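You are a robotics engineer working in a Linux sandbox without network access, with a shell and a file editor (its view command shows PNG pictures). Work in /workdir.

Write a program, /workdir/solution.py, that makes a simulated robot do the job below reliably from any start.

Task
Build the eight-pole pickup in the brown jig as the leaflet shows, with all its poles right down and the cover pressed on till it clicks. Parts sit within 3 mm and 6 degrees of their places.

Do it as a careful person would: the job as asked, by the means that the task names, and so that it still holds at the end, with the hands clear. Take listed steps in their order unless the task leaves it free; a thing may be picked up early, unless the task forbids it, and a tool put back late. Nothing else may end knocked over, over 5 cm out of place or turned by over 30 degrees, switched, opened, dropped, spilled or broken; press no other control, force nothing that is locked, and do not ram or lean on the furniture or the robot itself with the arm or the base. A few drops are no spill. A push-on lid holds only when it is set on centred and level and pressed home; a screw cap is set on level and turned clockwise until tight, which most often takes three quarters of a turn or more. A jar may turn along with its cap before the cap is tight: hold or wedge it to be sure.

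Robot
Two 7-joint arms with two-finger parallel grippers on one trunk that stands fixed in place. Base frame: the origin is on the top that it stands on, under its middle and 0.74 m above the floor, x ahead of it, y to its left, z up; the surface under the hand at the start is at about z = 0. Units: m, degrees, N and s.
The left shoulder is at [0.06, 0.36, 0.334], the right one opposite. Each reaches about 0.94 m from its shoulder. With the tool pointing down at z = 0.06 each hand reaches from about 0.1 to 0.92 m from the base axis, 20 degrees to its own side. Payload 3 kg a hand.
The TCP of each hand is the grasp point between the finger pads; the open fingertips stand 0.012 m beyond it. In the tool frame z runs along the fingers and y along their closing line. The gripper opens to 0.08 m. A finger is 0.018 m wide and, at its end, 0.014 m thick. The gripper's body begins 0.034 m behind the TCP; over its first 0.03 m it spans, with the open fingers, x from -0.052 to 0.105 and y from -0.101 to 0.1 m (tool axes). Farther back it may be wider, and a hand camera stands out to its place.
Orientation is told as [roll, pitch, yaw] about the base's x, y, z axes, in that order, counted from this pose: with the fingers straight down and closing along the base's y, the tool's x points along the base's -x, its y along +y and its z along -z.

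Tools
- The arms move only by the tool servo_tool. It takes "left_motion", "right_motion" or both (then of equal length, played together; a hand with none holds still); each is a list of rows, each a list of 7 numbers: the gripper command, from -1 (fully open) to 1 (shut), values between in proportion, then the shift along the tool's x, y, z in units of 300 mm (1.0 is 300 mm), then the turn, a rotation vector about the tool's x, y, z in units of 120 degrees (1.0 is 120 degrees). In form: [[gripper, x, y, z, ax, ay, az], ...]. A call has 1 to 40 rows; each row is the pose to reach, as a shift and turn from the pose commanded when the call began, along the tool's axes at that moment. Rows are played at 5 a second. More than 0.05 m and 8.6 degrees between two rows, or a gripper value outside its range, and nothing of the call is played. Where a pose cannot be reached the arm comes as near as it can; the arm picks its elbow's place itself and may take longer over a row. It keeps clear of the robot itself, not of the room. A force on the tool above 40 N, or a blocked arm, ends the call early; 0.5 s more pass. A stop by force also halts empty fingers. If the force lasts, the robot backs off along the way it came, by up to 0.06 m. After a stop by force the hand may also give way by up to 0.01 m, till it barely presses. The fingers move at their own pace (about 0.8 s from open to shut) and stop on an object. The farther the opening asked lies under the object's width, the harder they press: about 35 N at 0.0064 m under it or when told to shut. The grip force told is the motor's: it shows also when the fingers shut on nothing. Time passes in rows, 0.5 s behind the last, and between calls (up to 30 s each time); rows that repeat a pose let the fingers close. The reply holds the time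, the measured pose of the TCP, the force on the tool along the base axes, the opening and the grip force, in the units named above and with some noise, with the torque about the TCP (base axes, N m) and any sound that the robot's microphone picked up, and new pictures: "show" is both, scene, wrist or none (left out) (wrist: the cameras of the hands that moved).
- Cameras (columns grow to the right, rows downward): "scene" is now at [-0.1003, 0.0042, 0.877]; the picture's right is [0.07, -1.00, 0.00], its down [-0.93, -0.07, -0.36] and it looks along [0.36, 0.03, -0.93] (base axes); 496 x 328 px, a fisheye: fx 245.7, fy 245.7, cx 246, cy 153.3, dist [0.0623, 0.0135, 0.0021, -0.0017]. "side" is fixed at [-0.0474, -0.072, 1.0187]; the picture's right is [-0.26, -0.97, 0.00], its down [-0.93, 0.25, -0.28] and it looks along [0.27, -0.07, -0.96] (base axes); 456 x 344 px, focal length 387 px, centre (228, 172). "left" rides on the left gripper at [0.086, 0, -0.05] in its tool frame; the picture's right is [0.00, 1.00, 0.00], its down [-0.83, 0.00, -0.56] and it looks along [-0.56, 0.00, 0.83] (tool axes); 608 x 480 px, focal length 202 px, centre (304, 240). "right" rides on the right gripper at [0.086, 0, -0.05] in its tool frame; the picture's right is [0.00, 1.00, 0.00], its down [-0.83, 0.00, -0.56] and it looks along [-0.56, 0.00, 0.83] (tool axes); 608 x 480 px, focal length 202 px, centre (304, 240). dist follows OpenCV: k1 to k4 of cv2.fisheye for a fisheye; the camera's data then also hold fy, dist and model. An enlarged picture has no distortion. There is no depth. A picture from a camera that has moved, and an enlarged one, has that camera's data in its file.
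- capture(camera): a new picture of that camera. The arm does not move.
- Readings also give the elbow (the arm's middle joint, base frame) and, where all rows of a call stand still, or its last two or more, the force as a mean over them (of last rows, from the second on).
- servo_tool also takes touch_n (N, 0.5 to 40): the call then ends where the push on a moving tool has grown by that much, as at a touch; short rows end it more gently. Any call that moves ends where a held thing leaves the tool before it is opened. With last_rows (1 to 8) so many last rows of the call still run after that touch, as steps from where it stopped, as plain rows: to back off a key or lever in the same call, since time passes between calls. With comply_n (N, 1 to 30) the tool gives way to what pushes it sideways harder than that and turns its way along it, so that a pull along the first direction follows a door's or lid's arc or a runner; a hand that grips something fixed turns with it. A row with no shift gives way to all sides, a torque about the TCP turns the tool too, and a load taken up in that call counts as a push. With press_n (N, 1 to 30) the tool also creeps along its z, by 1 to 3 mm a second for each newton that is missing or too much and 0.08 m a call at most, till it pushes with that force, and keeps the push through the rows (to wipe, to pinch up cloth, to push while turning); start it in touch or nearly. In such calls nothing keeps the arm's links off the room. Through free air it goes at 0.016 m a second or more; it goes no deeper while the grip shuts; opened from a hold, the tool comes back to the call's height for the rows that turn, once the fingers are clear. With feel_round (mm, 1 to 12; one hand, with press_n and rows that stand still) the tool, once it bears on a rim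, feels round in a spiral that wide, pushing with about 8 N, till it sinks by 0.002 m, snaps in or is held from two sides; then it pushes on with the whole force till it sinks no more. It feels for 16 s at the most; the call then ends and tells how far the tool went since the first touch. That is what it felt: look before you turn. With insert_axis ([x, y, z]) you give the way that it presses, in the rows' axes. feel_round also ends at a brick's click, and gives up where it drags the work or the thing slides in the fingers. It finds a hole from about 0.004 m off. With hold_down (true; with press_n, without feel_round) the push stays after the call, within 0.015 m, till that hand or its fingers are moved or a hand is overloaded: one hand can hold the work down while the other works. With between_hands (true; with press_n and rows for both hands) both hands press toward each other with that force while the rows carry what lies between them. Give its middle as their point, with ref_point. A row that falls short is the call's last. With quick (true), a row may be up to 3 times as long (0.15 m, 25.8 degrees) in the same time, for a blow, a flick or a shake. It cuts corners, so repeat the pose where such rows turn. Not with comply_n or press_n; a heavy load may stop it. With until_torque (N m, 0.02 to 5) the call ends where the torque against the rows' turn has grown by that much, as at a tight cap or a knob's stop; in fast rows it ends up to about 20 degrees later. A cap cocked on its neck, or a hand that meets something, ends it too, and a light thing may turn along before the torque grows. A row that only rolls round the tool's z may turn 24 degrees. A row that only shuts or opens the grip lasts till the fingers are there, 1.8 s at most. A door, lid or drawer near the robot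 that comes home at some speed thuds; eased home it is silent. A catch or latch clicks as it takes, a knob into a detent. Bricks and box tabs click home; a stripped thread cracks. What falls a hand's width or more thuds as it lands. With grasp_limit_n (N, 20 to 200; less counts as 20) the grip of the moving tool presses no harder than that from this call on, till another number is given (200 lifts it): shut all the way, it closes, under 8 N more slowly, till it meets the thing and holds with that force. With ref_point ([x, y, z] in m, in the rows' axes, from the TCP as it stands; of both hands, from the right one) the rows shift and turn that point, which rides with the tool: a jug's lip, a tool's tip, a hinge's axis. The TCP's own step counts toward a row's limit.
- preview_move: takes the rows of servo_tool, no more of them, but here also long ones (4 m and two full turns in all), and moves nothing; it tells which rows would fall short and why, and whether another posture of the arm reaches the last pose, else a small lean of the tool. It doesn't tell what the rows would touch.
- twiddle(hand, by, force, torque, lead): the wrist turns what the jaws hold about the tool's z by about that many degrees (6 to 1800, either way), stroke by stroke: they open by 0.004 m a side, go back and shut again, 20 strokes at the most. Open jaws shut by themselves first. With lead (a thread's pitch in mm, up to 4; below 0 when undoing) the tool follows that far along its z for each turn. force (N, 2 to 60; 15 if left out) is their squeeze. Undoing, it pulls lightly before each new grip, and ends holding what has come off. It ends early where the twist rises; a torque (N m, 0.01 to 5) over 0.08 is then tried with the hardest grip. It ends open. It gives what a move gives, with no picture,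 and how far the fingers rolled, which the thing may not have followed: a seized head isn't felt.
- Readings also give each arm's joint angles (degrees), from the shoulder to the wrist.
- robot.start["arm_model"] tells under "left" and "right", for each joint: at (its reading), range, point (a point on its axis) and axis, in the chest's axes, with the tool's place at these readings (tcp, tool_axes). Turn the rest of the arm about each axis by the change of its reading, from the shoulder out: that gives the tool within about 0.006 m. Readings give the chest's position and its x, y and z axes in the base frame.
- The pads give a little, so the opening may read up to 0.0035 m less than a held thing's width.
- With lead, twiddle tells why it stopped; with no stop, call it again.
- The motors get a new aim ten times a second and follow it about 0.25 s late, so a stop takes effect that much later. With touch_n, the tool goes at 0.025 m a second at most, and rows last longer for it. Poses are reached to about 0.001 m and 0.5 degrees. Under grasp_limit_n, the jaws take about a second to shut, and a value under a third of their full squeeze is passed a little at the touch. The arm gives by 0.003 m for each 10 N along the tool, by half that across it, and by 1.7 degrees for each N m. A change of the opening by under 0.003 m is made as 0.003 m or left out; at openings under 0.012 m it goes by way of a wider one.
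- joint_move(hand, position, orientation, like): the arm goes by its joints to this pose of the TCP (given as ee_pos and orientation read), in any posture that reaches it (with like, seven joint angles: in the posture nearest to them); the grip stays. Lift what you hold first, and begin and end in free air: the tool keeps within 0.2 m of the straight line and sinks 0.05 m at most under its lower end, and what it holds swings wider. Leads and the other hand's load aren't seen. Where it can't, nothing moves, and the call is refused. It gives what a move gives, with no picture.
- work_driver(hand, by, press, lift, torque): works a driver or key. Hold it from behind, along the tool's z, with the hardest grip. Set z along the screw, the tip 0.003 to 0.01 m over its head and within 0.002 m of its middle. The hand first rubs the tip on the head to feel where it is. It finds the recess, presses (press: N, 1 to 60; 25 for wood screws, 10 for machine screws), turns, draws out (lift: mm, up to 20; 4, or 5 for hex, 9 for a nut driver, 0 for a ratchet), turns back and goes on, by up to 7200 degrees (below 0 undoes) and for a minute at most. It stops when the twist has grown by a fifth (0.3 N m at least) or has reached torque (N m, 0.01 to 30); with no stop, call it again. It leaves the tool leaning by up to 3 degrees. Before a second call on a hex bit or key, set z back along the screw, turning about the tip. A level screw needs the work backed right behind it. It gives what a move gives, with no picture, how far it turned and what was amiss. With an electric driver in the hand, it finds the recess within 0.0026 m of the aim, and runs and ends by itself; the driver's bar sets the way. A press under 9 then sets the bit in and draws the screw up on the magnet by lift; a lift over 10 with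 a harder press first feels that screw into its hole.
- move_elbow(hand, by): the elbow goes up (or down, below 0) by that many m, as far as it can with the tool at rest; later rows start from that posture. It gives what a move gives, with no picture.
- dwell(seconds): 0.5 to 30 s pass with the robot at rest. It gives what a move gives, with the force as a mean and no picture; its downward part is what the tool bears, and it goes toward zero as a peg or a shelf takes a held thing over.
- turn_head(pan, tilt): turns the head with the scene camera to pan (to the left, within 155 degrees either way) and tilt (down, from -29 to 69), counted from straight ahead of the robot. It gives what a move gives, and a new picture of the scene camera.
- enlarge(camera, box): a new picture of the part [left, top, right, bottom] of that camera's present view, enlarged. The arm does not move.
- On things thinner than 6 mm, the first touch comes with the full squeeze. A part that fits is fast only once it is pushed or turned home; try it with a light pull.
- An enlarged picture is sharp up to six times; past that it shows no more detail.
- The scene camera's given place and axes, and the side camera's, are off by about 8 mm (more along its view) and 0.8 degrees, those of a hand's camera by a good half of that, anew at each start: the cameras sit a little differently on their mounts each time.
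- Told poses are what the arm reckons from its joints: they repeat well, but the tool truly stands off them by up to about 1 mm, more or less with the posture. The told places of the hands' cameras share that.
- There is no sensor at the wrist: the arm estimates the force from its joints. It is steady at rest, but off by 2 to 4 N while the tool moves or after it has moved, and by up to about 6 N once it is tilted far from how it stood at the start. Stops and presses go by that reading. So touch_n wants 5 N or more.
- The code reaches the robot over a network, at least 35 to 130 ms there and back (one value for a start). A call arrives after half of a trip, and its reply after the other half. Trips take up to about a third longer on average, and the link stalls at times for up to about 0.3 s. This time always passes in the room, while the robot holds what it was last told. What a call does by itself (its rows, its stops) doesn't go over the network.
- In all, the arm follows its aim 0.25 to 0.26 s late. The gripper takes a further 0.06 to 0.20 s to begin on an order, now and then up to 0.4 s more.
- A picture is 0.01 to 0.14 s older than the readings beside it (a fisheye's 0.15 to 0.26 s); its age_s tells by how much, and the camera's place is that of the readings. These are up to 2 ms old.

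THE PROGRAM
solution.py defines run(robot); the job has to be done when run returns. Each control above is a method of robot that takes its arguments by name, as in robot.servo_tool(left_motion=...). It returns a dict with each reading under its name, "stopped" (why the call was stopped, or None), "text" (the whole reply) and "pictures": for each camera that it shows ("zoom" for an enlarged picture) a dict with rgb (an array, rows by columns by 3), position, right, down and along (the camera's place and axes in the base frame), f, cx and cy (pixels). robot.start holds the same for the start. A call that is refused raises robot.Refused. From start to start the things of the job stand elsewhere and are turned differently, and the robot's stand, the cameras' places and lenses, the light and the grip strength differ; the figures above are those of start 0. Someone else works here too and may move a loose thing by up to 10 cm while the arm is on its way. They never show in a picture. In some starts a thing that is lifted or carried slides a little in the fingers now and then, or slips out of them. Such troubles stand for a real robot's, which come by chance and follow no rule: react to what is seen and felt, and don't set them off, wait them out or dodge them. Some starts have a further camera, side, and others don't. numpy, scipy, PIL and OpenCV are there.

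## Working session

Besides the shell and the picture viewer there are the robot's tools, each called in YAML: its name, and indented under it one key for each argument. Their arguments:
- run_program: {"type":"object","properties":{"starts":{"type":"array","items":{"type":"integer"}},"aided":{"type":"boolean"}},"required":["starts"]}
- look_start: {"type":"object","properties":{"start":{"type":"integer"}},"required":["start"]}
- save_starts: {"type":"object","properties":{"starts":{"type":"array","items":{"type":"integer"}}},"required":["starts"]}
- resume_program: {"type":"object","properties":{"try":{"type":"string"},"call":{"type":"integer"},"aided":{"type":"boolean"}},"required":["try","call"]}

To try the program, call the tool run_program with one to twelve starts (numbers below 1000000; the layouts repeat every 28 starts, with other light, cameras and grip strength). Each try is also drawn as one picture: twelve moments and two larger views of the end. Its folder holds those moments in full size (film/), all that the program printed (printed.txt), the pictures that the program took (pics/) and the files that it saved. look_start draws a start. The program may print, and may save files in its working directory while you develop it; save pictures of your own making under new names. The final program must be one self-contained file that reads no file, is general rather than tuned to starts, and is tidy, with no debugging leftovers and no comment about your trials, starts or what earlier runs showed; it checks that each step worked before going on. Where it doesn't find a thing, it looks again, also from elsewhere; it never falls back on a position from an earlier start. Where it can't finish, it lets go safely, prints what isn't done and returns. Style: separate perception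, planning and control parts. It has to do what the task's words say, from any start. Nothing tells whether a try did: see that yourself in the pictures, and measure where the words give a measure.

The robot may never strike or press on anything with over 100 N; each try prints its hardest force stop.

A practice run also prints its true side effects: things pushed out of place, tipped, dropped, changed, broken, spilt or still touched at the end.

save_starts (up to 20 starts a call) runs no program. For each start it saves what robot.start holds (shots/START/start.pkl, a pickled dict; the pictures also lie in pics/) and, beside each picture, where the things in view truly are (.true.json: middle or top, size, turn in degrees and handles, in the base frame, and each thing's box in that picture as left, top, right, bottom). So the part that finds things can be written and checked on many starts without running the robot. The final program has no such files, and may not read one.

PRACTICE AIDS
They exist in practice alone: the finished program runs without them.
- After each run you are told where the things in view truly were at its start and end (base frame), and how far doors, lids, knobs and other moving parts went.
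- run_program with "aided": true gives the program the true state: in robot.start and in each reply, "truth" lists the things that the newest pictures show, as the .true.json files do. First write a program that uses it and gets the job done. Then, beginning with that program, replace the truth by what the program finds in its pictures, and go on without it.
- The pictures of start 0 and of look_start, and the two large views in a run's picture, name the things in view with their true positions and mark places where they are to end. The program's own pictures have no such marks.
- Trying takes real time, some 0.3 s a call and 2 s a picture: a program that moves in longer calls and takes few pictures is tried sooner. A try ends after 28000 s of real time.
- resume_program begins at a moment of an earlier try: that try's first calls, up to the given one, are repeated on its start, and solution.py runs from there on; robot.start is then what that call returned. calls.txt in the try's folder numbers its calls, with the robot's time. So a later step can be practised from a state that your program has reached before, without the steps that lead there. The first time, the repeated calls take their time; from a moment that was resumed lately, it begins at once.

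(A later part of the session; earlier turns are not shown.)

```bash
cd /workdir; cat src/45_inspection.py src/50_kinematics.py; sed -n 1,250p src/60_planning.py
```

```text
# ----------------------------------------------------------------------------- close looks

def bounds_of(thing, margin=6.0):
    (x, y), z = thing.shape.size[:2] / 2 + margin, thing.shape.size[2]
    return transform(thing.pose, Solid.box((-x, x), (-y, y), (-margin / 2, z + margin / 2)).corners)


def along_sight(pose, point, view, height):
    """The pose moved along the line of sight to one of its points, till that point has the given height.

    One picture tells a direction much better than a distance, and heights on the bench are known.
    """
    point = transform(pose, point)
    ray = point - view.eye
    return shifted(pose, ray * (height - point[2]) / ray[2])


def share_seen(thing, view, screens):
    return len(Outline(view, thing.shape, thing.pose, screens).points) / len(thing.shape.points)


def sighting(thing, view, screens, shift=4.0, turn=3.0, focus=None):
    """The fit of a resting thing near its last place; it is most exact at the focus."""
    turn = 0.0 if thing.shape is POLE and not is_lying(thing.pose) else turn
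    depth = 0.2 if thing.shape is POLE else 1.0
    fit = locate(thing.shape, thing.pose, [view], on_table(thing.pose, shift, turn, 0),
                 on_table(thing.pose, shift, turn, depth), screens)
    focus = thing.place if focus is None else focus
    fit.pose = along_sight(fit.pose, transform(inverse(thing.pose), focus), view, focus[2])
    return fit


class Grip:
    """A part in the fingers: its pose in the tool frame, taken while it still rests on the bench."""

    def __init__(self, thing, tool, view, screens):
        self.thing = thing
        fit = self.fit(thing.pose, view, screens, (2.5, 0.6, 2.5, 0, 0, 0), 0.3)
        self.support, self.seen = fit.support, inverse(tool) @ fit.pose
        self.pose = inverse(tool) @ along_sight(fit.pose, (0, 0, 0), view, thing.pose[2, 3])

    def fit(self, guess, view, screens, span, swing, depth=1.5):
        return locate(self.thing.shape, guess, [view], span, (1.5, 0.4, depth, 0.2, swing, 0.2), screens)

    def follow_slide(self, tool, view, screens):
        """Takes account of how the part has moved in the fingers; False if it does not show."""
        before = tool @ self.seen
        fit = self.fit(before, view, screens, (6, 0, 6, 0, 9, 0), 4.0)
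        slide = motion_of(inverse(before) @ along_sight(fit.pose, (0, 0, 0), view, before[2, 3]))
        if fit.support > 0.3 and (abs(slide[0]) > 0.45 or abs(slide[4]) > 1.5):
            change = inverse(tool) @ fit.pose @ inverse(self.seen)
            self.seen, self.pose = change @ self.seen, change @ self.pose
        self.thing.pose = tool @ self.pose
        return fit.support > 0.3

    @property
    def load(self):
        return [self.thing.shape.hull.placed(self.pose)]


def seated_fit(thing, view, screens):
    """The fit of a part that has been let go at its seat, however it has come to rest."""
    if thing.shape is POLE:
        return locate(POLE_HEAD, thing.pose, [view], (2.5, 2.5, 0, 0, 0, 0), (2.5, 2.5, 0, 0, 0, 0), screens)
    swings = np.degrees(3 / thing.shape.size[1::-1].clip(30))
    return locate(thing.shape, thing.pose, [view], (3, 2, 0, swings[0], 1.6 * swings[1], 2), (3, 3, 2, 5, 5, 3), screens)


def seated_pose(thing, view, screens):
    """Where a part lies in its seat, or None if it is not there or not right down."""
    fit, (length, width, height) = seated_fit(thing, view, screens), thing.shape.size
    pose = along_sight(fit.pose, (0, 0, height), view, thing.pose[2, 3] + height)
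    astray = np.linalg.norm(transform(pose, (0, 0, height)) - transform(thing.pose, (0, 0, height)))
    uneven = np.abs(pose[2, :2] * (length, width)).max()
    if fit.support > (0.45 if thing.shape is POLE else 0.3) and astray < (1.3 if thing.shape is POLE else 2.4) and uneven < 2:
        return flattened(pose, thing.pose[2, 3])
    return None


# =============================================================================
# Planning: the arms' reach
# =============================================================================

def spin(axis, angles):
    """Rotation matrices about one axis, for an array of angles in radians."""
    cross = np.cross(np.eye(3), axis)
    angles = np.asarray(angles)[..., None, None]
    return np.eye(3) + np.sin(angles) * cross + (1 - np.cos(angles)) * cross @ cross


def turned(rotations, vectors):
    return (rotations @ np.asarray(vectors)[..., None])[..., 0]


def angle_about(axis, start, end):
    return np.arctan2(np.cross(start, end) @ axis, (start * end).sum(axis=-1) - (start @ axis) * (end @ axis))


def two_turns(outer, inner, start, end, branch):
    """Angles about two square axes, the inner one first, that take start to end; NaN if none do."""
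    along_outer, along_inner = end @ outer, start @ inner
    rest = (start * start).sum(axis=-1) - along_outer ** 2 - along_inner ** 2
    across = branch * np.sqrt(np.where(rest >= 0, rest, np.nan))
    middle = along_outer[..., None] * outer + along_inner[..., None] * inner + across[..., None] * np.cross(outer, inner)
    return angle_about(outer, middle, end), angle_about(inner, start, middle)


class Linkage:
    """Kinematics of one arm, from the model that the robot tells."""

    def __init__(self, start, hand):
        model = start["arm_model"][hand]
        chest = frame(np.array(start["chest axes"]).T, 1000 * np.array(start["chest position"]))
        self.rest, self.limits = np.array(model["at"]), np.array(model["range"])
        self.points = transform(chest, 1000 * np.array(model["point"]))
        self.axes = unit(np.array(model["axis"]) @ chest[:3, :3].T)
        tool = Rotation.from_matrix(np.array(model["tool_axes"]).T).as_matrix()
        self.tool = chest @ frame(tool, 1000 * np.array(model["tcp"]))
        self.shoulder = self.points[1]

    def postures(self, tool):
        """All postures that put the tool there, with the last joint in steps of four degrees."""
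        shoulder, elbow, wrist, flange = self.points[[1, 3, 5, 6]]
        last = np.radians(np.arange(*self.limits[6], 4.0) - self.rest[6])
        last, wrist_branch, shoulder_branch = (grid.ravel() for grid in np.meshgrid(last, (-1, 1), (-1, 1)))
        move = tool @ inverse(self.tool)
        rotation = move[:3, :3] @ spin(self.axes[6], -last)
        reach = transform(move, flange) + turned(rotation, wrist - flange) - shoulder
        upper, fore = shoulder - elbow, wrist - elbow
        cosine = (upper @ upper + fore @ fore - (reach ** 2).sum(axis=1)) / (
            2 * np.linalg.norm(upper) * np.linalg.norm(fore))
        opened = angle_about(self.axes[3], fore, upper)
        bend = opened - np.sign(opened) * np.arccos(np.where(np.abs(cosine) <= 1, cosine, np.nan))
        back = elbow + turned(spin(self.axes[3], -bend), upper) - wrist
        roll, pitch = two_turns(self.axes[4], self.axes[5], turned(rotation.transpose(0, 2, 1), -reach), back,
                                wrist_branch)
        ball = rotation @ spin(self.axes[5], -pitch) @ spin(self.axes[4], -roll) @ spin(self.axes[3], -bend)
        pan, lift = two_turns(self.axes[0], self.axes[1], np.tile(self.axes[2], (len(last), 1)), ball @ self.axes[2],
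                              shoulder_branch)
        twisted = spin(self.axes[1], -lift) @ spin(self.axes[0], -pan) @ ball @ self.axes[1]
        twist = angle_about(self.axes[2], self.axes[1], twisted)
        joints = self.rest + np.degrees(np.stack([pan, lift, twist, bend, roll, pitch, last], axis=1))
        middle = self.limits.mean(axis=1)
        joints = (joints - middle + 180) % 360 - 180 + middle
        return joints[self.slack(joints) > 0]

    def slack(self, joints):
        """Degrees left to the nearest joint limit."""
        return np.minimum(joints - self.limits[:, 0], self.limits[:, 1] - joints).min(axis=-1)

    def skeleton(self, joints):
        """The joints' places and the tool's pose, for an array of postures."""
        joints = np.atleast_2d(joints)
        rotation, shift = np.tile(np.eye(3), (len(joints), 1, 1)), np.zeros((len(joints), 3))
        places = []
        for point, axis, angles in zip(self.points, self.axes, np.radians(joints - self.rest).T):
            places.append(rotation @ point + shift)
            rotation = rotation @ spin(axis, angles)
            shift = places[-1] - rotation @ point
        moves = np.tile(np.eye(4), (len(joints), 1, 1))
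        moves[:, :3, :3], moves[:, :3, 3] = rotation, shift
        return np.stack(places, axis=1), moves @ self.tool


COLUMNS = (((60, 360, 0), (60, 360, 333), 0), ((60, -360, 0), (60, -360, 333), 0), ((0, 0, 0), (-130, 0, 850), 25))
RIGHT_HOUSING = np.array([(71, -434, 333), (49, -286, 333)], float)
HAND_POINTS = np.vstack([*(BODY_SOLIDS[0].corners * (1, share, 1) for share in (1, 0.5, 0)),
                         BODY_SOLIDS[1].corners, BODY_SOLIDS[2].corners, [(0, 0, -130), (0, 0, -207), (0, 0, -250)]])
HAND_BERTH = np.r_[np.full(len(HAND_POINTS) - 11, 99.0), np.full(8, 104.0), np.full(3, 120.0)]
FOREARM_BERTH, HOUSING_BERTH = 183.0, 110.0
HEADROOM = 52.0
DOUBTFUL, HOPELESS = 25.0, -12.0


class Reach:
    """Which postures of one arm keep clear of the robot itself and of the leaflets."""

    def __init__(self, linkage, bench):
        self.linkage, self.bench = linkage, bench
        self.refused, self._known = [], {}

    def clearance(self, joints):
        """Millimetres to spare in each of these postures, and the height of its elbow."""
        places, tools = self.linkage.skeleton(joints)
        hand = HAND_POINTS @ tools[:, :3, :3].transpose(0, 2, 1) + tools[:, None, :3, 3]
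        elbow, wrist = places[:, 3], places[:, 5]
        forearm = wrist[:, None] + np.array([0, 0.15, 0.3, 0.6, 1.0])[:, None] * (elbow - wrist)[:, None]
        spare = [forearm[..., 2] - 125, elbow[:, 2:] - 200]
        for foot, top, slimmer in COLUMNS:
            axis = np.array(foot, float), np.array(top, float)
            spare.append(distance_to_segment(hand, *axis) - HAND_BERTH + slimmer)
            spare.append(distance_to_segment(forearm, *axis) - FOREARM_BERTH + 2 * slimmer)
        if self.linkage.shoulder[1] > 0:
            spare.append(distance_to_segment(hand[:, -2:], *RIGHT_HOUSING) - HOUSING_BERTH)
        spare += [leaflet.hull.distance(forearm) - 100 for leaflet in self.bench.leaflets]
        return np.hstack(spare).min(axis=1), elbow[:, 2]

    def options(self, tool):
        """The clear postures that reach this pose, and how awkward each is."""
        joints = self.linkage.postures(tool)
        joints = joints[(self.linkage.slack(joints) > 4) & (joints[:, 3] > 37)]
        if not len(joints):
            return joints, np.zeros(0)
        spare, elbow = self.clearance(joints)
        shortages = np.stack([20 - self.linkage.slack(joints), 55 - joints[:, 3], 20 - spare, (420 - elbow) / 8])
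        strain = ((shortages.clip(0) / 12) ** 2).sum(axis=0) + ((joints[:, [2, 4]] / 70) ** 2).sum(axis=1)
        return joints[spare > HOPELESS], (strain + 0.4 * (3 - spare).clip(0))[spare > HOPELESS]

    def near(self, tool, joints):
        """The clear posture for this pose that is the best to go to from the given one, or None."""
        options, strain = self.options(tool)
        return options[np.argmin(np.linalg.norm(options - joints, axis=1) / 15 + strain)] if len(options) else None

    def plain_turn(self, tool, joints):
        """The change of yaw on the way from this posture to the pose; None if the arm has to be rearranged."""
        goal = self.near(tool, joints)
        if goal is None or np.abs(goal - joints)[[2, 4]].max() > 60 or min(goal[5], joints[5]) < 8:
            return None
        poses = self.linkage.skeleton(np.linspace(joints, goal, 20))[1]
        return wrapped(np.diff([station_of(pose)[3] for pose in poses])).sum()

    def best(self, tool):
        """The least strain and its posture for working at this pose and just above it."""
        key = tuple(station_of(tool).round())
        if key not in self._known:
            self._known[key] = np.inf, None
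            low, low_strain = self.options(tool)
            high, high_strain = self.options(raised(tool, HEADROOM)) if len(low) else (low, low_strain)
            if len(high):
                change = np.linalg.norm(low[:, None] - high, axis=2)
                strain = np.maximum(low_strain[:, None], high_strain) + ((change - 15).clip(0) / 10) ** 2
                if strain.min() < 18:
                    self._known[key] = strain.min(), low[strain.min(axis=1).argmin()]
        strain, posture = self._known[key]
        for other, spare in self.refused if posture is not None else ():
            if np.all(np.array(gap_between(tool, other)) < (25, 12)) and self.spare(posture) < spare + 3:
                return np.inf, None
        return strain, posture

    def spare(self, posture):
        return min(self.clearance(posture)[0][0], DOUBTFUL)

    def refuse(self, tool, posture):
        """Rules out this pose and those near it that leave the arm no more room."""
        self.refused.append((tool, self.spare(posture)))


# ----------------------------------------------------------------------------- room for the hand

FOOT_OUTLINE = [(x, side * y) for side in (-1, 1) for x, y in ((73, 12), (62, 38), (10, 90), (-15, 98), (-150, 98))]
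ARM_FEET = [Solid.prism(FOOT_OUTLINE, 0, 140).placed(motion(60, y)) for y in (-360, 360)]
CRUISING_HEIGHT = 40.0
FINGER_MARGIN, BODY_MARGIN = 1.0, 3.0


class Room:
    """The solids that a hand has to keep clear of."""

    def __init__(self, bench, without=()):
        self.solids = [*ARM_FEET, *bench.guitar, *bench.jig.solids,
                       *(LEAFLET.hull.placed(leaflet.pose @ motion(-5)) for leaflet in bench.leaflets),
                       *(thing.hull for thing in bench.fixtures + bench.loose if thing not in without)]
        for thing in bench.built:
            self.solids += thing.solids if thing.shape is BASEPLATE else [thing.hull]
        self.lows = np.array([solid.low for solid in self.solids])
        self.highs = np.array([solid.high for solid in self.solids])
        self._admitted = {}

    def gap(self, solid, enough):
        """The distance to the nearest solid, if it is less than enough."""
        near = np.flatnonzero((np.maximum(self.lows - solid.high, solid.low - self.highs) < enough).all(axis=1))
        return min([enough, *(solid.separation(self.solids[k]) for k in near)])

    def spare(self, tool, opening, load=(), rise=0.0, enough=0.0):
        """Millimetres to spare beyond the margins, for a hand that may rise straight up from here."""
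        fingers = finger_solids(round(opening, 1))
        for solid, margin in [*((solid, FINGER_MARGIN) for solid in [*fingers, *load]),
                              *((solid, BODY_MARGIN) for solid in BODY_SOLIDS)]:
            solid = solid.placed(tool).swept(rise * UP) if rise else solid.placed(tool)
            enough = min(self.gap(solid, enough + margin), solid.low[2]) - margin
            if enough < 0:
                break
        return enough

    def admits(self, tool, opening, rise=25.0):
        key = (tool.tobytes(), opening, rise)
        if key not in self._admitted:
            self._admitted[key] = self.spare(tool, opening, rise=rise) >= 0
        return self._admitted[key]


def lowest_point(tool, load=()):
    return min(solid.placed(tool).low[2] for solid in [*finger_solids(20.0), *BODY_SOLIDS[:3], *load])


def passing_height(bench, *others):
    """The height at which a hand and its load pass over the parts, loose or built."""
    return max([CRUISING_HEIGHT, *(thing.hull.high[2] + 9 for thing in [*bench.built, *bench.loose, *others])])


def hovering(tool, floor, load=()):
    """The lowest pose above this one at which the hand and its load are over that floor."""
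    return raised(tool, max(0.0, floor - lowest_point(tool, load)))


# ----------------------------------------------------------------------------- routes

def between(start, end, stride=20.0, turn=10.0):
    """Poses from one station to another, the last included."""
    count = int(max(np.linalg.norm(end[:3] - start[:3]) / stride, np.abs(end[3:] - start[3:]).max() / turn)) + 1
    return [tool_pose(*(start + (end - start) * (k + 1) / count)) for k in range(count)]


def is_free(room, poses, opening, load):
    """Whether the hand keeps its distance along the way, or at least as much as it has at the ends."""
    ends = (poses[0], poses[-1])
    wanted = min(room.spare(pose, opening, load, enough=6.0) for pose in ends) - 0.5
    floor = min(CRUISING_HEIGHT, *(lowest_point(pose, load) for pose in ends)) - 3
    return all(lowest_point(pose, load) > floor and room.spare(pose, opening, load, enough=6.0) >= wanted
               for pose in poses[1:-1])


def servo_routes(room, start, goal, turn, opening, load):
    """Paths of the tool that are free, the plainest first; turn is a hint of the change of yaw."""
    first, last = station_of(start), station_of(goal)
    last[3] = first[3] + turn + wrapped(last[3] - first[3] - turn)
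    middle = (first + last) / 2
    for extra, via in itertools.product((0, 18, 45, 120), (None, (320, middle[1]), (370, middle[1]), (250, -150))):
        height = min(first[2], last[2]) + extra
        stations = [np.r_[end[:2], max(end[2], height), end[3:]] for end in (first, last)]
        if via is not None:
            stations[1:1] = [np.r_[via, end[2:]] for end in stations]
        stations = [first, *stations, last]
        legs = [leg for leg in zip(stations, stations[1:]) if np.abs(leg[1] - leg[0]).max() > 0.5]
        if is_free(room, [start, *(pose for leg in legs for pose in between(*leg)), goal], opening, load):
            paths = [between(*leg, 150, 40) for leg in legs]
            yield [pose for path in paths for pose in [*path, path[-1]]][:-2] + [goal]


def joint_routes(room, reach, start, goal, opening, load):
    """Series of postures from one to another that are free, the shortest first."""
    def tool_at(joints):
        return reach.linkage.skeleton(joints)[1]

    def above(joints):
        tool = tool_at(joints)[0]
        outward = unit((tool[:3, 3] - reach.linkage.shoulder) * (1, 1, 0))
        lifted = (reach.near(shifted(tool, shift), joints) for shift in (90 * UP, 90 * UP + 70 * outward, 260 * UP))
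        return [None, *(posture for posture in lifted if posture is not None)]

    hubs = [None]
    for place in ((300, 0.6 * reach.linkage.shoulder[1], 400), (330, 1.3 * reach.linkage.shoulder[1], 400)):
        hub = reach.best(tool_pose(*place))[1]
        if hub is not None:
            hubs.append(np.r_[hub[:6], (start[6] + goal[6]) / 2])
    routes = [np.array([posture for posture in (start, *stops, goal) if posture is not None])
              for stops in itertools.product(above(start), hubs, above(goal))]
    for route in sorted(routes, key=lambda route: np.linalg.norm(np.diff(route, axis=0), axis=1).sum()):
        legs = [np.linspace(a, b, int(np.abs(b - a).max() / 5) + 2) for a, b in zip(route, route[1:])]
        spare = reach.clearance(np.vstack(legs))[0]
        if spare.min() > min(spare[0], 0) - 8 and is_free(room, tool_at(np.vstack(legs)), opening, load):
            yield [posture for leg in legs for posture in leg[:0:-12][::-1]]


# ----------------------------------------------------------------------------- moves

@dataclass(frozen=True)
class Handling:
    """How a kind of part is taken, dragged and set in."""
    tips: tuple      # heights of the fingertips over its foot
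    offsets: tuple   # places of the grip along it
    back: tuple      # height of the face that the fingertips drag it by, and their opening
    mouth: float     # height over its seat at which it begins to enter
    entry: float     # how far it has to have entered before it is let go

    @property
    def drop(self):
        """The greatest height over its seat at which it may be let go."""
        return self.mouth - self.entry


HANDLING = {
    BASEPLATE: Handling((1.5, 3.8), (0, 6, -6, 15, -15, 25, -25, 34, -34), (2.2, 2.0), 2.85, 2.5),
    MAGNET: Handling((3.3,), (0, 8, -8, 16, -16, 23, -23), (6.0, 22.0), 4.7, 1.4),
    COIL: Handling((7.0,), (0, 10, -10, 20, -20, 28, -28), (12.0, 36.0), 10.0, 3.5),
    POLE: Handling((15.0, 18.5), (0,), (24.0, 0.0), 17.8, 6.0),
    COVER: Handling((4.0, 9.0), (0, 10, -10, 20, -20, 32, -32), (16.0, 40.0), 19.5, 19.0),
}


@dataclass(eq=False)
class Seat:
    """The place of a part, counted from the thing that it goes on or into."""
    shape: Shape
    mate: Thing
    offset: np.ndarray

    @property
    def pose(self):
        return self.mate.pose @ self.offset


@dataclass
class Stance:
    """A pose of the tool that is free and in reach."""
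    tool: np.ndarray
    opening: float
    cost: float
    posture: np.ndarray


@dataclass
```

```bash
cd /workdir; sed -n 250,500p src/60_planning.py
```

```text
@dataclass
class Move:
    """A part is carried, or dragged, from where the hand meets it to where the hand leaves it."""
    hand: str
    thing: Thing
    hold: np.ndarray
    start: Stance
    end: Stance
    cost: float
    seat: Seat = None
    drags: bool = False

    @property
    def goal(self):
        """The part's pose at the end, before it sinks into a seat."""
        return self.end.tool @ inverse(self.hold)


def open_seats(bench, shape):
    """The seats for this kind of part that are still empty."""
    def built(kind):
        return [thing for thing in bench.built if thing.shape is kind]

    if shape is BASEPLATE:
        seats = [Seat(shape, bench.jig, motion(z=JIG_TOP))]
    elif shape is POLE:
        seats = [Seat(shape, coil, motion(x, 0, -5.8)) for coil in built(COIL) for x in HOLE_PLACES]
    else:
        offsets = {MAGNET: [(0, 0, 2.2)], COIL: [(0, y, 8.0) for y in ROW_PLACES], COVER: [(0, 0, 7.0)]}[shape]
        seats = [Seat(shape, built(BASEPLATE)[0], motion(*offset)) for offset in offsets]
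    return [seat for seat in seats if all(gap_between(seat.pose, thing.pose)[0] > 6 for thing in built(shape))]


def tip_to_tool(pitch):
    """Where the TCP is from the fingers' lowest corner, along and above the bench."""
    sine, cosine = np.sin(np.radians(abs(pitch))), np.cos(np.radians(pitch))
    return np.sign(pitch) * (FINGERTIP * sine - 9 * cosine), FINGERTIP * cosine + 9 * sine


def holds_on(thing):
    """Poses of the tool in the frame of a part, each with a cost."""
    if thing.shape is POLE and is_lying(thing.pose):
        return [((pitch - 47) ** 2 / 900, inverse(LYING_POLE) @ tool_pose(
            8 + tip_to_tool(abs(pitch))[0], 0, 0.8 + tip_to_tool(pitch)[1], 180 * (pitch < 0), pitch))
            for pitch in (47, 43, 50, -26)]
    handling = HANDLING[thing.shape]
    return [(((pitch - 4) / 18) ** 2 + (offset / 18) ** 2 + 0.3 * rank,
             tool_pose(offset, 0, tip + tip_to_tool(pitch)[1], 0, pitch))
            for pitch in (0, 10, -10, 20, -20, 30, -27, 40, -33) for offset in handling.offsets
            for rank, tip in enumerate(handling.tips)]


def likenesses(shape, pose):
    """The poses in which a part is the same as in this one."""
    if shape is POLE and is_lying(pose):
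        middle, heading = transform(pose, (0, 0, 12)), np.degrees(np.arctan2(pose[1, 2], pose[0, 2]))
        return [motion(*(middle - 4.75 * UP), rz=heading + turn) @ LYING_POLE for turn in (0, 180)]
    return [pose @ motion(rz=turn) for turn in range(0, 360, 15 if shape is POLE else 180)]


def stood_up(tool, foot):
    """The tool turned back about a pole's foot as far as the pole still rights itself, to keep the hand off the bench."""
    pitch = station_of(tool)[4]
    back = np.clip(pitch, -31, 45) - pitch
    pivot = frame(tool[:3, :3], foot[:3, 3])
    return raised(pivot @ motion(ry=np.clip(back, -13, 13)) @ inverse(pivot) @ tool, abs(back) / 12)


def lowest_release(room, shape, tool):
    """The least lift over this pose at which the fingers have room to open, and their opening."""
    for lift in np.arange(0, HANDLING[shape].drop + 1.1, 0.5):
        for opening in shape.size[1] + np.array([7.0, 4.5]):
            if room.admits(raised(tool, lift), opening):
                return lift, opening
    return None, None


class Planner:
    """Chooses the next move towards getting a part into its seat."""

    def __init__(self, bench, arms):
        self.bench, self.arms = bench, arms
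        self.reach = {hand: Reach(arm.linkage, bench) for hand, arm in arms.items()}
        self.hand, self.tried = "left", []

    def stance(self, hand, tool, room, openings):
        """The stance with the first of these openings that there is room for, or None."""
        for rank, opening in enumerate(openings):
            if room.admits(tool, opening):
                strain, posture = self.reach[hand].best(tool)
                return None if posture is None else Stance(tool, opening, strain + rank, posture)
        return None

    def pick(self, hand, thing, tool, room):
        return self.stance(hand, tool, room, thing.shape.size[1] + np.array([11.0, 7.0, 4.5]))

    def releases(self, hand, shape, hold, goal, room, seated):
        """The stances that let a part go at the goal, or as high over a seat as it may be."""
        for pose in likenesses(shape, goal):
            tool = raised(pose @ hold, HANDLING[shape].drop) if seated else stood_up(pose @ hold, pose)
            stance = self.stance(hand, tool, room, shape.size[1] + np.array([7.0, 4.5]))
            if stance:
                yield stance

    def ways_to_take(self, thing, room, limit):
        """Effort, hand, hold and stances of each way that costs less than the limit; the plainest first."""
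        choices = [(cost + 2.5 * (hand != self.hand), hand, hold) for cost, hold in holds_on(thing) for hand in HANDS]
        for effort, hand, hold in sorted(choices, key=lambda choice: choice[0]):
            if effort >= limit():
                return
            stances = [self.pick(hand, thing, pose @ hold, room) for pose in likenesses(thing.shape, thing.pose)]
            stances = [stance for stance in stances if stance and effort + stance.cost < limit()]
            if stances:
                yield effort, hand, hold, stances

    def transfer(self, thing, goal, room, limit, seat=None):
        """The best way to carry a part to the goal at less than this cost, or None."""
        best = None
        for effort, hand, hold, starts in self.ways_to_take(thing, room, lambda: best.cost if best else limit):
            for end, start in itertools.product(self.releases(hand, thing.shape, hold, goal, room, bool(seat)), starts):
                way = np.linalg.norm(start.posture - end.posture) + np.linalg.norm(start.posture - self.arms[hand].joints) / 2
                cost = effort + start.cost + end.cost + way / 300 + self.reluctance(start.tool)
                if cost < (best.cost if best else limit):
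                    best = Move(hand, thing, hold, start, end, cost, seat)
        return best

    def reluctance(self, tool):
        """A cost on what has been tried before."""
        return 1.5 * sum(np.all(np.array(gap_between(tool, other)) < (5, 8)) for other in self.tried)

    def is_handy(self, shape, pose, room):
        """Whether a part that lies so can be taken plainly, with room to spare."""
        tip, opening = HANDLING[shape].tips[0], shape.size[1] + 13
        tools = (pose @ motion(rz=turn) @ tool_pose(offset, 0, tip + tip_to_tool(pitch)[1], 0, pitch)
                 for pitch in (0, 20) for offset in (0, 16, -16) for turn in (0, 180))
        return any(room.admits(tool, opening) and min(self.reach[hand].best(tool)[0] for hand in HANDS) < 5
                   for tool in tools)

    def free_spots(self, thing, origin, room, shun=None):
        """Poses on the open bench for this part, the roomy ones near the origin first."""
        (_, low), (_, high) = self.bench.area(200)
        spots = [motion(x, y, rz=yaw) for x in range(120, 420, 20) for y in np.arange(low, high, 20)
                 for yaw in ((0,) if thing.shape is POLE else (0, 45, 90, 135))]
        spine = np.linspace(-0.5, 0.5, 5)[:, None] * (thing.shape.size[0] - thing.shape.size[1], 0, 0) + 3 * UP
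        points = np.array([transform(spot, spine) for spot in spots])
        space = np.min([solid.distance(points).min(axis=1) for solid in room.solids], axis=0) - thing.shape.size[1] / 2
        places = points[:, 2]
        costs = np.linalg.norm(places - origin, axis=1) / 8 - np.minimum(space, 35)
        if shun is not None:
            costs += (120 - np.linalg.norm(places - shun.place, axis=1)).clip(0)
        return [spots[k] for k in np.argsort(costs) if space[k] > 15]

    def relay(self, thing, seat):
        """A move to a spot from which the part can go into its seat."""
        room, moves = Room(self.bench, [thing]), []
        if not any(self.ways_to_take(thing, room, lambda: 18)):
            return None
        for spot in self.free_spots(thing, (thing.place + seat.pose[:3, 3]) / 2, room)[:120:2]:
            onward = self.transfer(Thing(thing.shape, spot), seat.pose, room, 8, seat)
            move = onward and self.transfer(thing, spot, room, min([30, *(move.cost for move in moves)]) - onward.cost)
            if move:
                move.cost += onward.cost
                moves.append(move)
            if len(moves) > 2:
                break
        return moves[-1] if moves else None

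    def set_aside(self, thing, shun):
        room = Room(self.bench, [thing])
        moves = (self.transfer(thing, spot, room, 12) for spot in self.free_spots(thing, thing.place, room, shun)[:20])
        return next(filter(None, moves), None)

    def presses(self, thing, room):
        """Cost, hand, hold and stance of each way to put the fingertips on a part's back; the best first."""
        (height, opening), found = HANDLING[thing.shape].back, []
        for hand, side, skew, pitch, aside in itertools.product(
                HANDS, (90, -90), (0, 20, -20), (0, -12, 15, -22, 30, -28, 42), (0, 4, -4)):
            along, above = tip_to_tool(pitch)
            hold = motion(rz=side + skew) @ tool_pose(along + aside, 0, height + above, 0, pitch)
            stance = None if skew and aside else self.stance(hand, thing.pose @ hold, room, [opening])
            if stance:
                effort = 2.5 * (hand != self.hand) + (pitch / 15) ** 2 + abs(aside) / 3 + abs(skew) / 8
                found.append((effort + stance.cost + self.reluctance(stance.tool), hand, hold, stance))
        return sorted(found, key=lambda press: press[0])

    def drag(self, thing, room):
        """A move that draws a part along the bench by its back, to where it can be taken."""
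        starts = self.presses(thing, room)[:24] if thing.shape is not POLE else []
        for poses in self.slides(thing, room) if starts else ():
            for cost, hand, hold, start in starts:
                end = self.stance(hand, poses[-1] @ hold, room, [start.opening])
                if end and all(room.admits(pose @ hold, start.opening, 0) for pose in poses[:-1]):
                    return Move(hand, thing, hold, start, end, cost + end.cost, drags=True)
        return None

    def slides(self, thing, room):
        """Free ways along the bench after most of which the part is handy; the shortest first."""
        steps = [(far * np.cos(way), far * np.sin(way), turn) for far in (14, 24, 36, 50, 66, 84)
                 for way in np.radians(range(0, 360, 30)) for turn in (0, 25, -25, 50, -50, 75, -75)]
        snug = room.gap(thing.hull, 3.0) - 0.5
        for x, y, turn in sorted(steps, key=lambda step: np.hypot(*step[:2]) + 0.5 * abs(step[2])):
            poses = [shifted(thing.pose @ motion(rz=share * turn), (share * x, share * y, 0))
                     for share in (0.12, 0.25, 0.4, 0.55, 0.75, 1.0)]
            if (all(room.gap(thing.shape.hull.placed(pose), 3.0) >= snug for pose in poses[::-1])
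                    and all(self.is_handy(thing.shape, pose, room) for pose in poses[-2:])):
                yield poses

    def unblock(self, thing):
        """A move of a loose neighbour that keeps this part from being taken or dragged."""
        others = [other for other in self.bench.loose if other is not thing]
        others = sorted(others, key=lambda other: other.hull.separation(thing.hull))[:4]
        for group in [*([other] for other in others), others[:2], others]:
            room = Room(self.bench, [thing, *group])
            if any(self.ways_to_take(thing, room, lambda: 12)) or self.drag(thing, room):
                for other in group:
                    move = self.set_aside(other, thing) or self.drag(other, Room(self.bench, [other]))
                    if move:
                        return move
        return None

    def direct(self, things, seats, limit):
        best = None
        for seat in seats:
            for thing in things:
                room = Room(self.bench, [thing])
                best = self.transfer(thing, seat.pose, room, best.cost - 0.7 if best else limit, seat) or best
            if best:
                break
        return best

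    def next_move(self, shape):
        """Straight into a seat if that can be done; else by way of the bench, or after making room."""
        here = self.arms[self.hand].pose[:3, 3]
        things = sorted((thing for thing in self.bench.loose if thing.shape is shape),
                        key=lambda thing: np.linalg.norm(thing.place - here))
        seats = open_seats(self.bench, shape)
        move = self.direct(things, seats[:1], 3) or self.direct(things, seats[:2], 9)
        for thing in things:
            move = move or self.relay(thing, seats[0]) or self.drag(thing, Room(self.bench, [thing]))
        move = move or self.direct(things, seats, 25)
        for thing in things:
            move = move or self.unblock(thing)
        return move
```

```bash
cd /workdir; cat src/70_control.py src/75_pilot.py
```

```text
# =============================================================================
# Control
# =============================================================================

class Arm:
    """One arm with its gripper and its camera."""

    def __init__(self, robot, hand):
        self.robot, self.hand = robot, hand
        self.linkage = Linkage(robot.start, hand)
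        self.reply = robot.start
        self.aim, self.landings = self.pose, 10
        self.asked_opening = WIDE_OPEN
        self.mount, self.calibrated = CAMERA_MOUNT, False

    # ------------------------------------------------------------------------- readings

    def reading(self, name):
        return np.array(self.reply[f"{self.hand}_{name}"], float)

    @property
    def pose(self):
        rotation = Rotation.from_euler("xyz", self.reading("orientation"), degrees=True).as_matrix()
        return frame(rotation @ POINTING_DOWN, 1000 * self.reading("ee_pos"))

    @property
    def opening(self):
        return 1000 * float(self.reading("grip_width"))

    @property
    def joints(self):
        return self.reading("joint angles")

    @property
    def force(self):
        return self.reading("contact_force")

    # ------------------------------------------------------------------------- moving

    def rows(self, poses):
        grip = float(np.clip(1 - 2 * self.asked_opening / WIDE_OPEN, -1, 1))
        return [[grip, *map(float, motion_of(inverse(self.aim) @ pose) / np.repeat((300, 120), 3))] for pose in poses]

    def steps(self, path, stride, turn=7.5):
        poses = []
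        for start, end in zip([self.aim, *path], path):
            distance, angle = gap_between(start, end)
            count = int(max(distance / stride, angle / turn)) + 1
            poses += [blend(start, end, (k + 1) / count) for k in range(count)]
        return poses

    def shortfall(self, path):
        """What the robot says stands in the way of this path, or None."""
        reply = self.robot.preview_move(**{f"{self.hand}_motion": self.rows(self.steps(path, 150, 40))})
        return reply.get(f"{self.hand} hand would fall short")

    def follow(self, path, stride=40.0, opening=None, rest=1, **options):
        """Plays the path and tells whether the tool got to its end."""
        if opening is not None:
            self.asked_opening = opening
        poses = self.steps(path, stride)
        poses += poses[-1:] * rest
        for first in range(0, len(poses), 40):
            batch = poses[first:first + 40]
            distance, angle = gap_between(self.aim, batch[-1])
            self.reply = self.robot.servo_tool(**{f"{self.hand}_motion": self.rows(batch)}, **options)
            self.aim = batch[-1]
            pressed = "press_n" in options
            missed = np.any(np.array(gap_between(self.aim, self.pose)) > (6, 4)) and not pressed
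            if self.reply["stopped"] or missed or pressed:
                self.aim, self.landings = self.pose, 0
            elif distance + angle > 2 and self.force[2] < 5:
                self.landings += 1
                self.aim = blend(self.aim, self.pose, max(1 / self.landings, 0.1))
            if self.reply["stopped"] or missed:
                return False
        return True

    def set_opening(self, opening, **options):
        return self.follow([self.aim], opening=opening, **options)

    def align(self, goal, tolerance, radius=0.0):
        """Comes down onto the goal until points so far from the tool are about that near to their places."""
        for attempt in range(8):
            self.follow([raised(goal, 4), goal], stride=8)
            error = np.linalg.norm(self.pose[:2, 3] - goal[:2, 3])
            twist = radius * np.radians(motion_of(self.pose @ inverse(goal))[5])
            if np.hypot(error, twist) < tolerance * (1 + attempt / 10):
                return

    def lower(self, goal, touch=6.0):
        """Goes down to the goal or to a touch that a second try confirms; gives the height that is left."""
        for _ in range(4):
            before = self.pose[2, 3]
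            if self.follow([goal], stride=4, touch_n=touch) or self.pose[2, 3] - goal[2, 3] < 3 or before - self.pose[2, 3] < 1.5:
                break
        return self.pose[2, 3] - goal[2, 3]

    def press(self, force, path=(), **options):
        """Presses straight down, standing still or along a path."""
        self.follow(path or [self.aim], stride=3, rest=2 if path else 8, press_n=force,
                    insert_axis=(-self.aim[2, :3]).tolist(), **options)

    def raise_elbow(self):
        self.reply = self.robot.move_elbow(hand=self.hand, by=0.3)
        self.aim, self.landings = self.pose, 0

    def jump(self, like, goal=None):
        """Goes by the joints to this posture, or to the goal in the posture nearest to it."""
        goal = self.linkage.skeleton(like)[1][0] if goal is None else goal
        orientation = Rotation.from_matrix(goal[:3, :3] @ POINTING_DOWN).as_euler("xyz", degrees=True)
        try:
            self.reply = self.robot.joint_move(hand=self.hand, position=(goal[:3, 3] / 1000).tolist(),
                                               orientation=orientation.tolist(), like=list(map(float, like)))
        except self.robot.Refused:
            self.reply = {**self.reply, "stopped": None}
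            return False
        arrived = not self.reply["stopped"] and gap_between(goal, self.pose)[0] < 3
        self.aim, self.landings = (goal, 10) if arrived else (self.pose, 0)
        return arrived

    # ------------------------------------------------------------------------- looking

    def camera(self):
        """The view that the camera has now, without a picture."""
        picture = {"rgb": np.zeros((480, 608, 3), np.uint8), "f": 202.0, "cx": 304.0, "cy": 240.0}
        return self.view_of(picture)

    def view_of(self, picture):
        screens = [*(solid.placed(self.pose) for solid in hand_solids(self.opening)[:5]), *ARM_COLUMNS]
        return View(picture, self.pose @ self.mount, screens, round(self.opening, 1))

    def enlarged(self, middle, zoom):
        half = np.array([304.0, 240.0]) / zoom
        middle = np.clip(middle, half, (608, 480) - half)
        box = np.r_[middle - half, middle + half].clip(0, (608, 480, 608, 480))
        return self.view_of(self.robot.enlarge(camera=self.hand, box=box.tolist())["pictures"]["zoom"])

    def overview(self):
        return self.view_of(self.robot.capture(camera=self.hand)["pictures"][self.hand])

    def mosaic(self, points):
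        """Enlarged pictures that cover these points, joined into one view."""
        pixels, tile = self.camera().project(np.asarray(points, float)), np.array([152, 120])
        low, high = pixels.min(axis=0).clip(0), pixels.max(axis=0).clip(None, (608, 480))
        counts = np.ceil((high - low) / tile - 0.1).astype(int).clip(1, (3, 2))
        corner = np.clip((low + high - counts * tile) // 2, 0, (608, 480) - counts * tile)
        tiles = [[self.enlarged(corner + tile * (column + 0.5, row + 0.5), 4.0) for column in range(counts[0])]
                 for row in range(counts[1])]
        view = tiles[0][0]
        view.rgb = joined([[tile.rgb for tile in row] for row in tiles])
        return view

    def look_at(self, points):
        """The closest view that holds all these points."""
        pixels = (self.camera().project(np.asarray(points, float)) + 0.5).clip(0, (608, 480))
        low, high = pixels.min(axis=0), pixels.max(axis=0)
        zoom = np.clip(np.min((608, 480) / np.maximum(high - low, 1.0)), 1.0, 6.0)
        return self.enlarged((low + high) / 2, zoom)

    def calibrate(self):
        """Finds how the camera sits on the hand, from the fingers at two openings."""
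        self.mount, views = CAMERA_MOUNT, []
        for opening in (24.0, WIDE_OPEN):
            self.set_opening(opening, rest=4)
            bounds = Solid.box((-18, 18), (-opening / 2 - 32, opening / 2 + 32), (-34, 18)).corners
            view = self.look_at(transform(self.pose, bounds))
            view.pose, view.screens = CAMERA_MOUNT, []
            views.append(view)
        fit = Fit(np.eye(4))
        for span in (16, 4, 2):
            fit = locate(Fingers(), fit.pose, views, (span, span, span, 0, 0, 0), (5, 5, 5, 0.6, 0.6, 0.6))
        self.mount = inverse(fit.pose) @ CAMERA_MOUNT
        self.calibrated = fit.support > 0.65
        return self.calibrated


class Setback(Exception):
    """A step has not worked, and the job has to be planned anew."""


class Lost(Setback):
    """A thing is not where it was thought to be, and has to be looked for."""


HIGH_UP = 330.0
READY = {"left": tool_pose(280, -100, HIGH_UP), "right": tool_pose(350, -500, HIGH_UP, 0, 15)}
PARKED = {"left": (-12, -29, 0, 134, 0, 74, -12), "right": (7, -44, -56, 121, -35, 88, 7)}


class Pilot:
    """Takes the hands from place to place; one works while the other is parked."""

    def __init__(self, arms, reach, bench):
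        self.arms, self.reach, self.bench = arms, reach, bench
        self.working = None

    def engage(self, hand):
        """The arm of this hand, with the other one out of its way."""
        if hand != self.working:
            self.working = None
            for arm in self.arms.values():
                self.rise(arm)
            if not (self.park(self.arms[HANDS[hand == "left"]]) and self.hop(self.arms[hand], READY[hand])):
                raise Setback("the arms do not get out of each other's way")
            self.working = hand
        return self.arms[hand]

    def park(self, arm):
        """Puts an arm aside, with the housing of its shoulder turned away from the work."""
        posture = np.array(PARKED[arm.hand], float)
        return arm.jump(posture) or self.hop(arm, READY[arm.hand]) and arm.jump(posture)

    def hop(self, arm, goal):
        """Goes from one pose above everything on the bench to another; False if that is out of reach."""
        posture = self.reach[arm.hand].best(goal)[1]
        return posture is not None and (arm.jump(posture, goal) or arm.follow([goal]))

    def rise(self, arm):
        """Gets the hand above everything on the bench."""
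        if arm.pose[2, 3] < HIGH_UP - 5 and not (self.bench.jig and self.find_way(arm, READY[arm.hand], arm.joints)):
            arm.follow([raised(arm.aim, HIGH_UP + 30 - arm.aim[2, 3])], rest=0)

    def lift(self, arm, load=(), over=()):
        """Goes straight up to where the hand passes over the work."""
        return arm.follow([hovering(arm.aim, passing_height(self.bench, *over), load)], stride=12)

    def can_reach(self, arm, tool, posture):
        """Asks the robot about a pose that leaves the arm little room."""
        reach = self.reach[arm.hand]
        if reach.spare(posture) < DOUBTFUL and any(
                "no clear posture" in (arm.shortfall([raised(tool, height)]) or "") for height in (0, HEADROOM)):
            reach.refuse(tool, posture)
            return False
        return True

    def travel(self, arm, tool, posture, load=(), over=()):
        """Goes to hover over this pose, in a posture from which the hand can go down to it and up again."""
        goal = hovering(tool, passing_height(self.bench, *over), load)
        if not self.find_way(arm, goal, posture, [tool, raised(tool, HEADROOM)], load):
            self.reach[arm.hand].refuse(tool, posture)
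            raise Setback(f"the {arm.hand} arm finds no way to {tool[:3, 3].round()}")

    def find_way(self, arm, goal, posture, onward=(), load=()):
        """Goes straight if the arm can, and else rearranges it on the way."""
        room, reach = Room(self.bench), self.reach[arm.hand]
        opening = arm.opening if load else max(arm.opening, arm.asked_opening)
        turn, posture = reach.plain_turn(goal, arm.joints), reach.near(goal, posture)
        if turn is not None and self.go_straight(arm, room, goal, turn, onward, opening, load):
            if abs(arm.joints[4] - posture[4]) > 45:
                arm.raise_elbow()
            return True
        for skipped in range(3 if posture is not None else 0):
            routes = joint_routes(room, reach, arm.joints, posture, opening, load)
            route = next(itertools.islice(routes, 2 * skipped, None), None)
            if route is None or all(arm.jump(joints) for joints in route):
                break
            self.check_unhindered(arm)
        return self.go_straight(arm, room, goal, 0, onward, opening, load)

    def go_straight(self, arm, room, goal, turn, onward, opening, load):
        for path in itertools.islice(servo_routes(room, arm.aim, goal, turn, opening, load), 2):
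            if not arm.shortfall([*path, *onward]):
                arrived = arm.follow(path)
                self.check_unhindered(arm)
                return arrived
        return False

    @staticmethod
    def check_unhindered(arm):
        if arm.reply["stopped"]:
            raise Lost(f"the {arm.hand} arm was stopped on its way")
```

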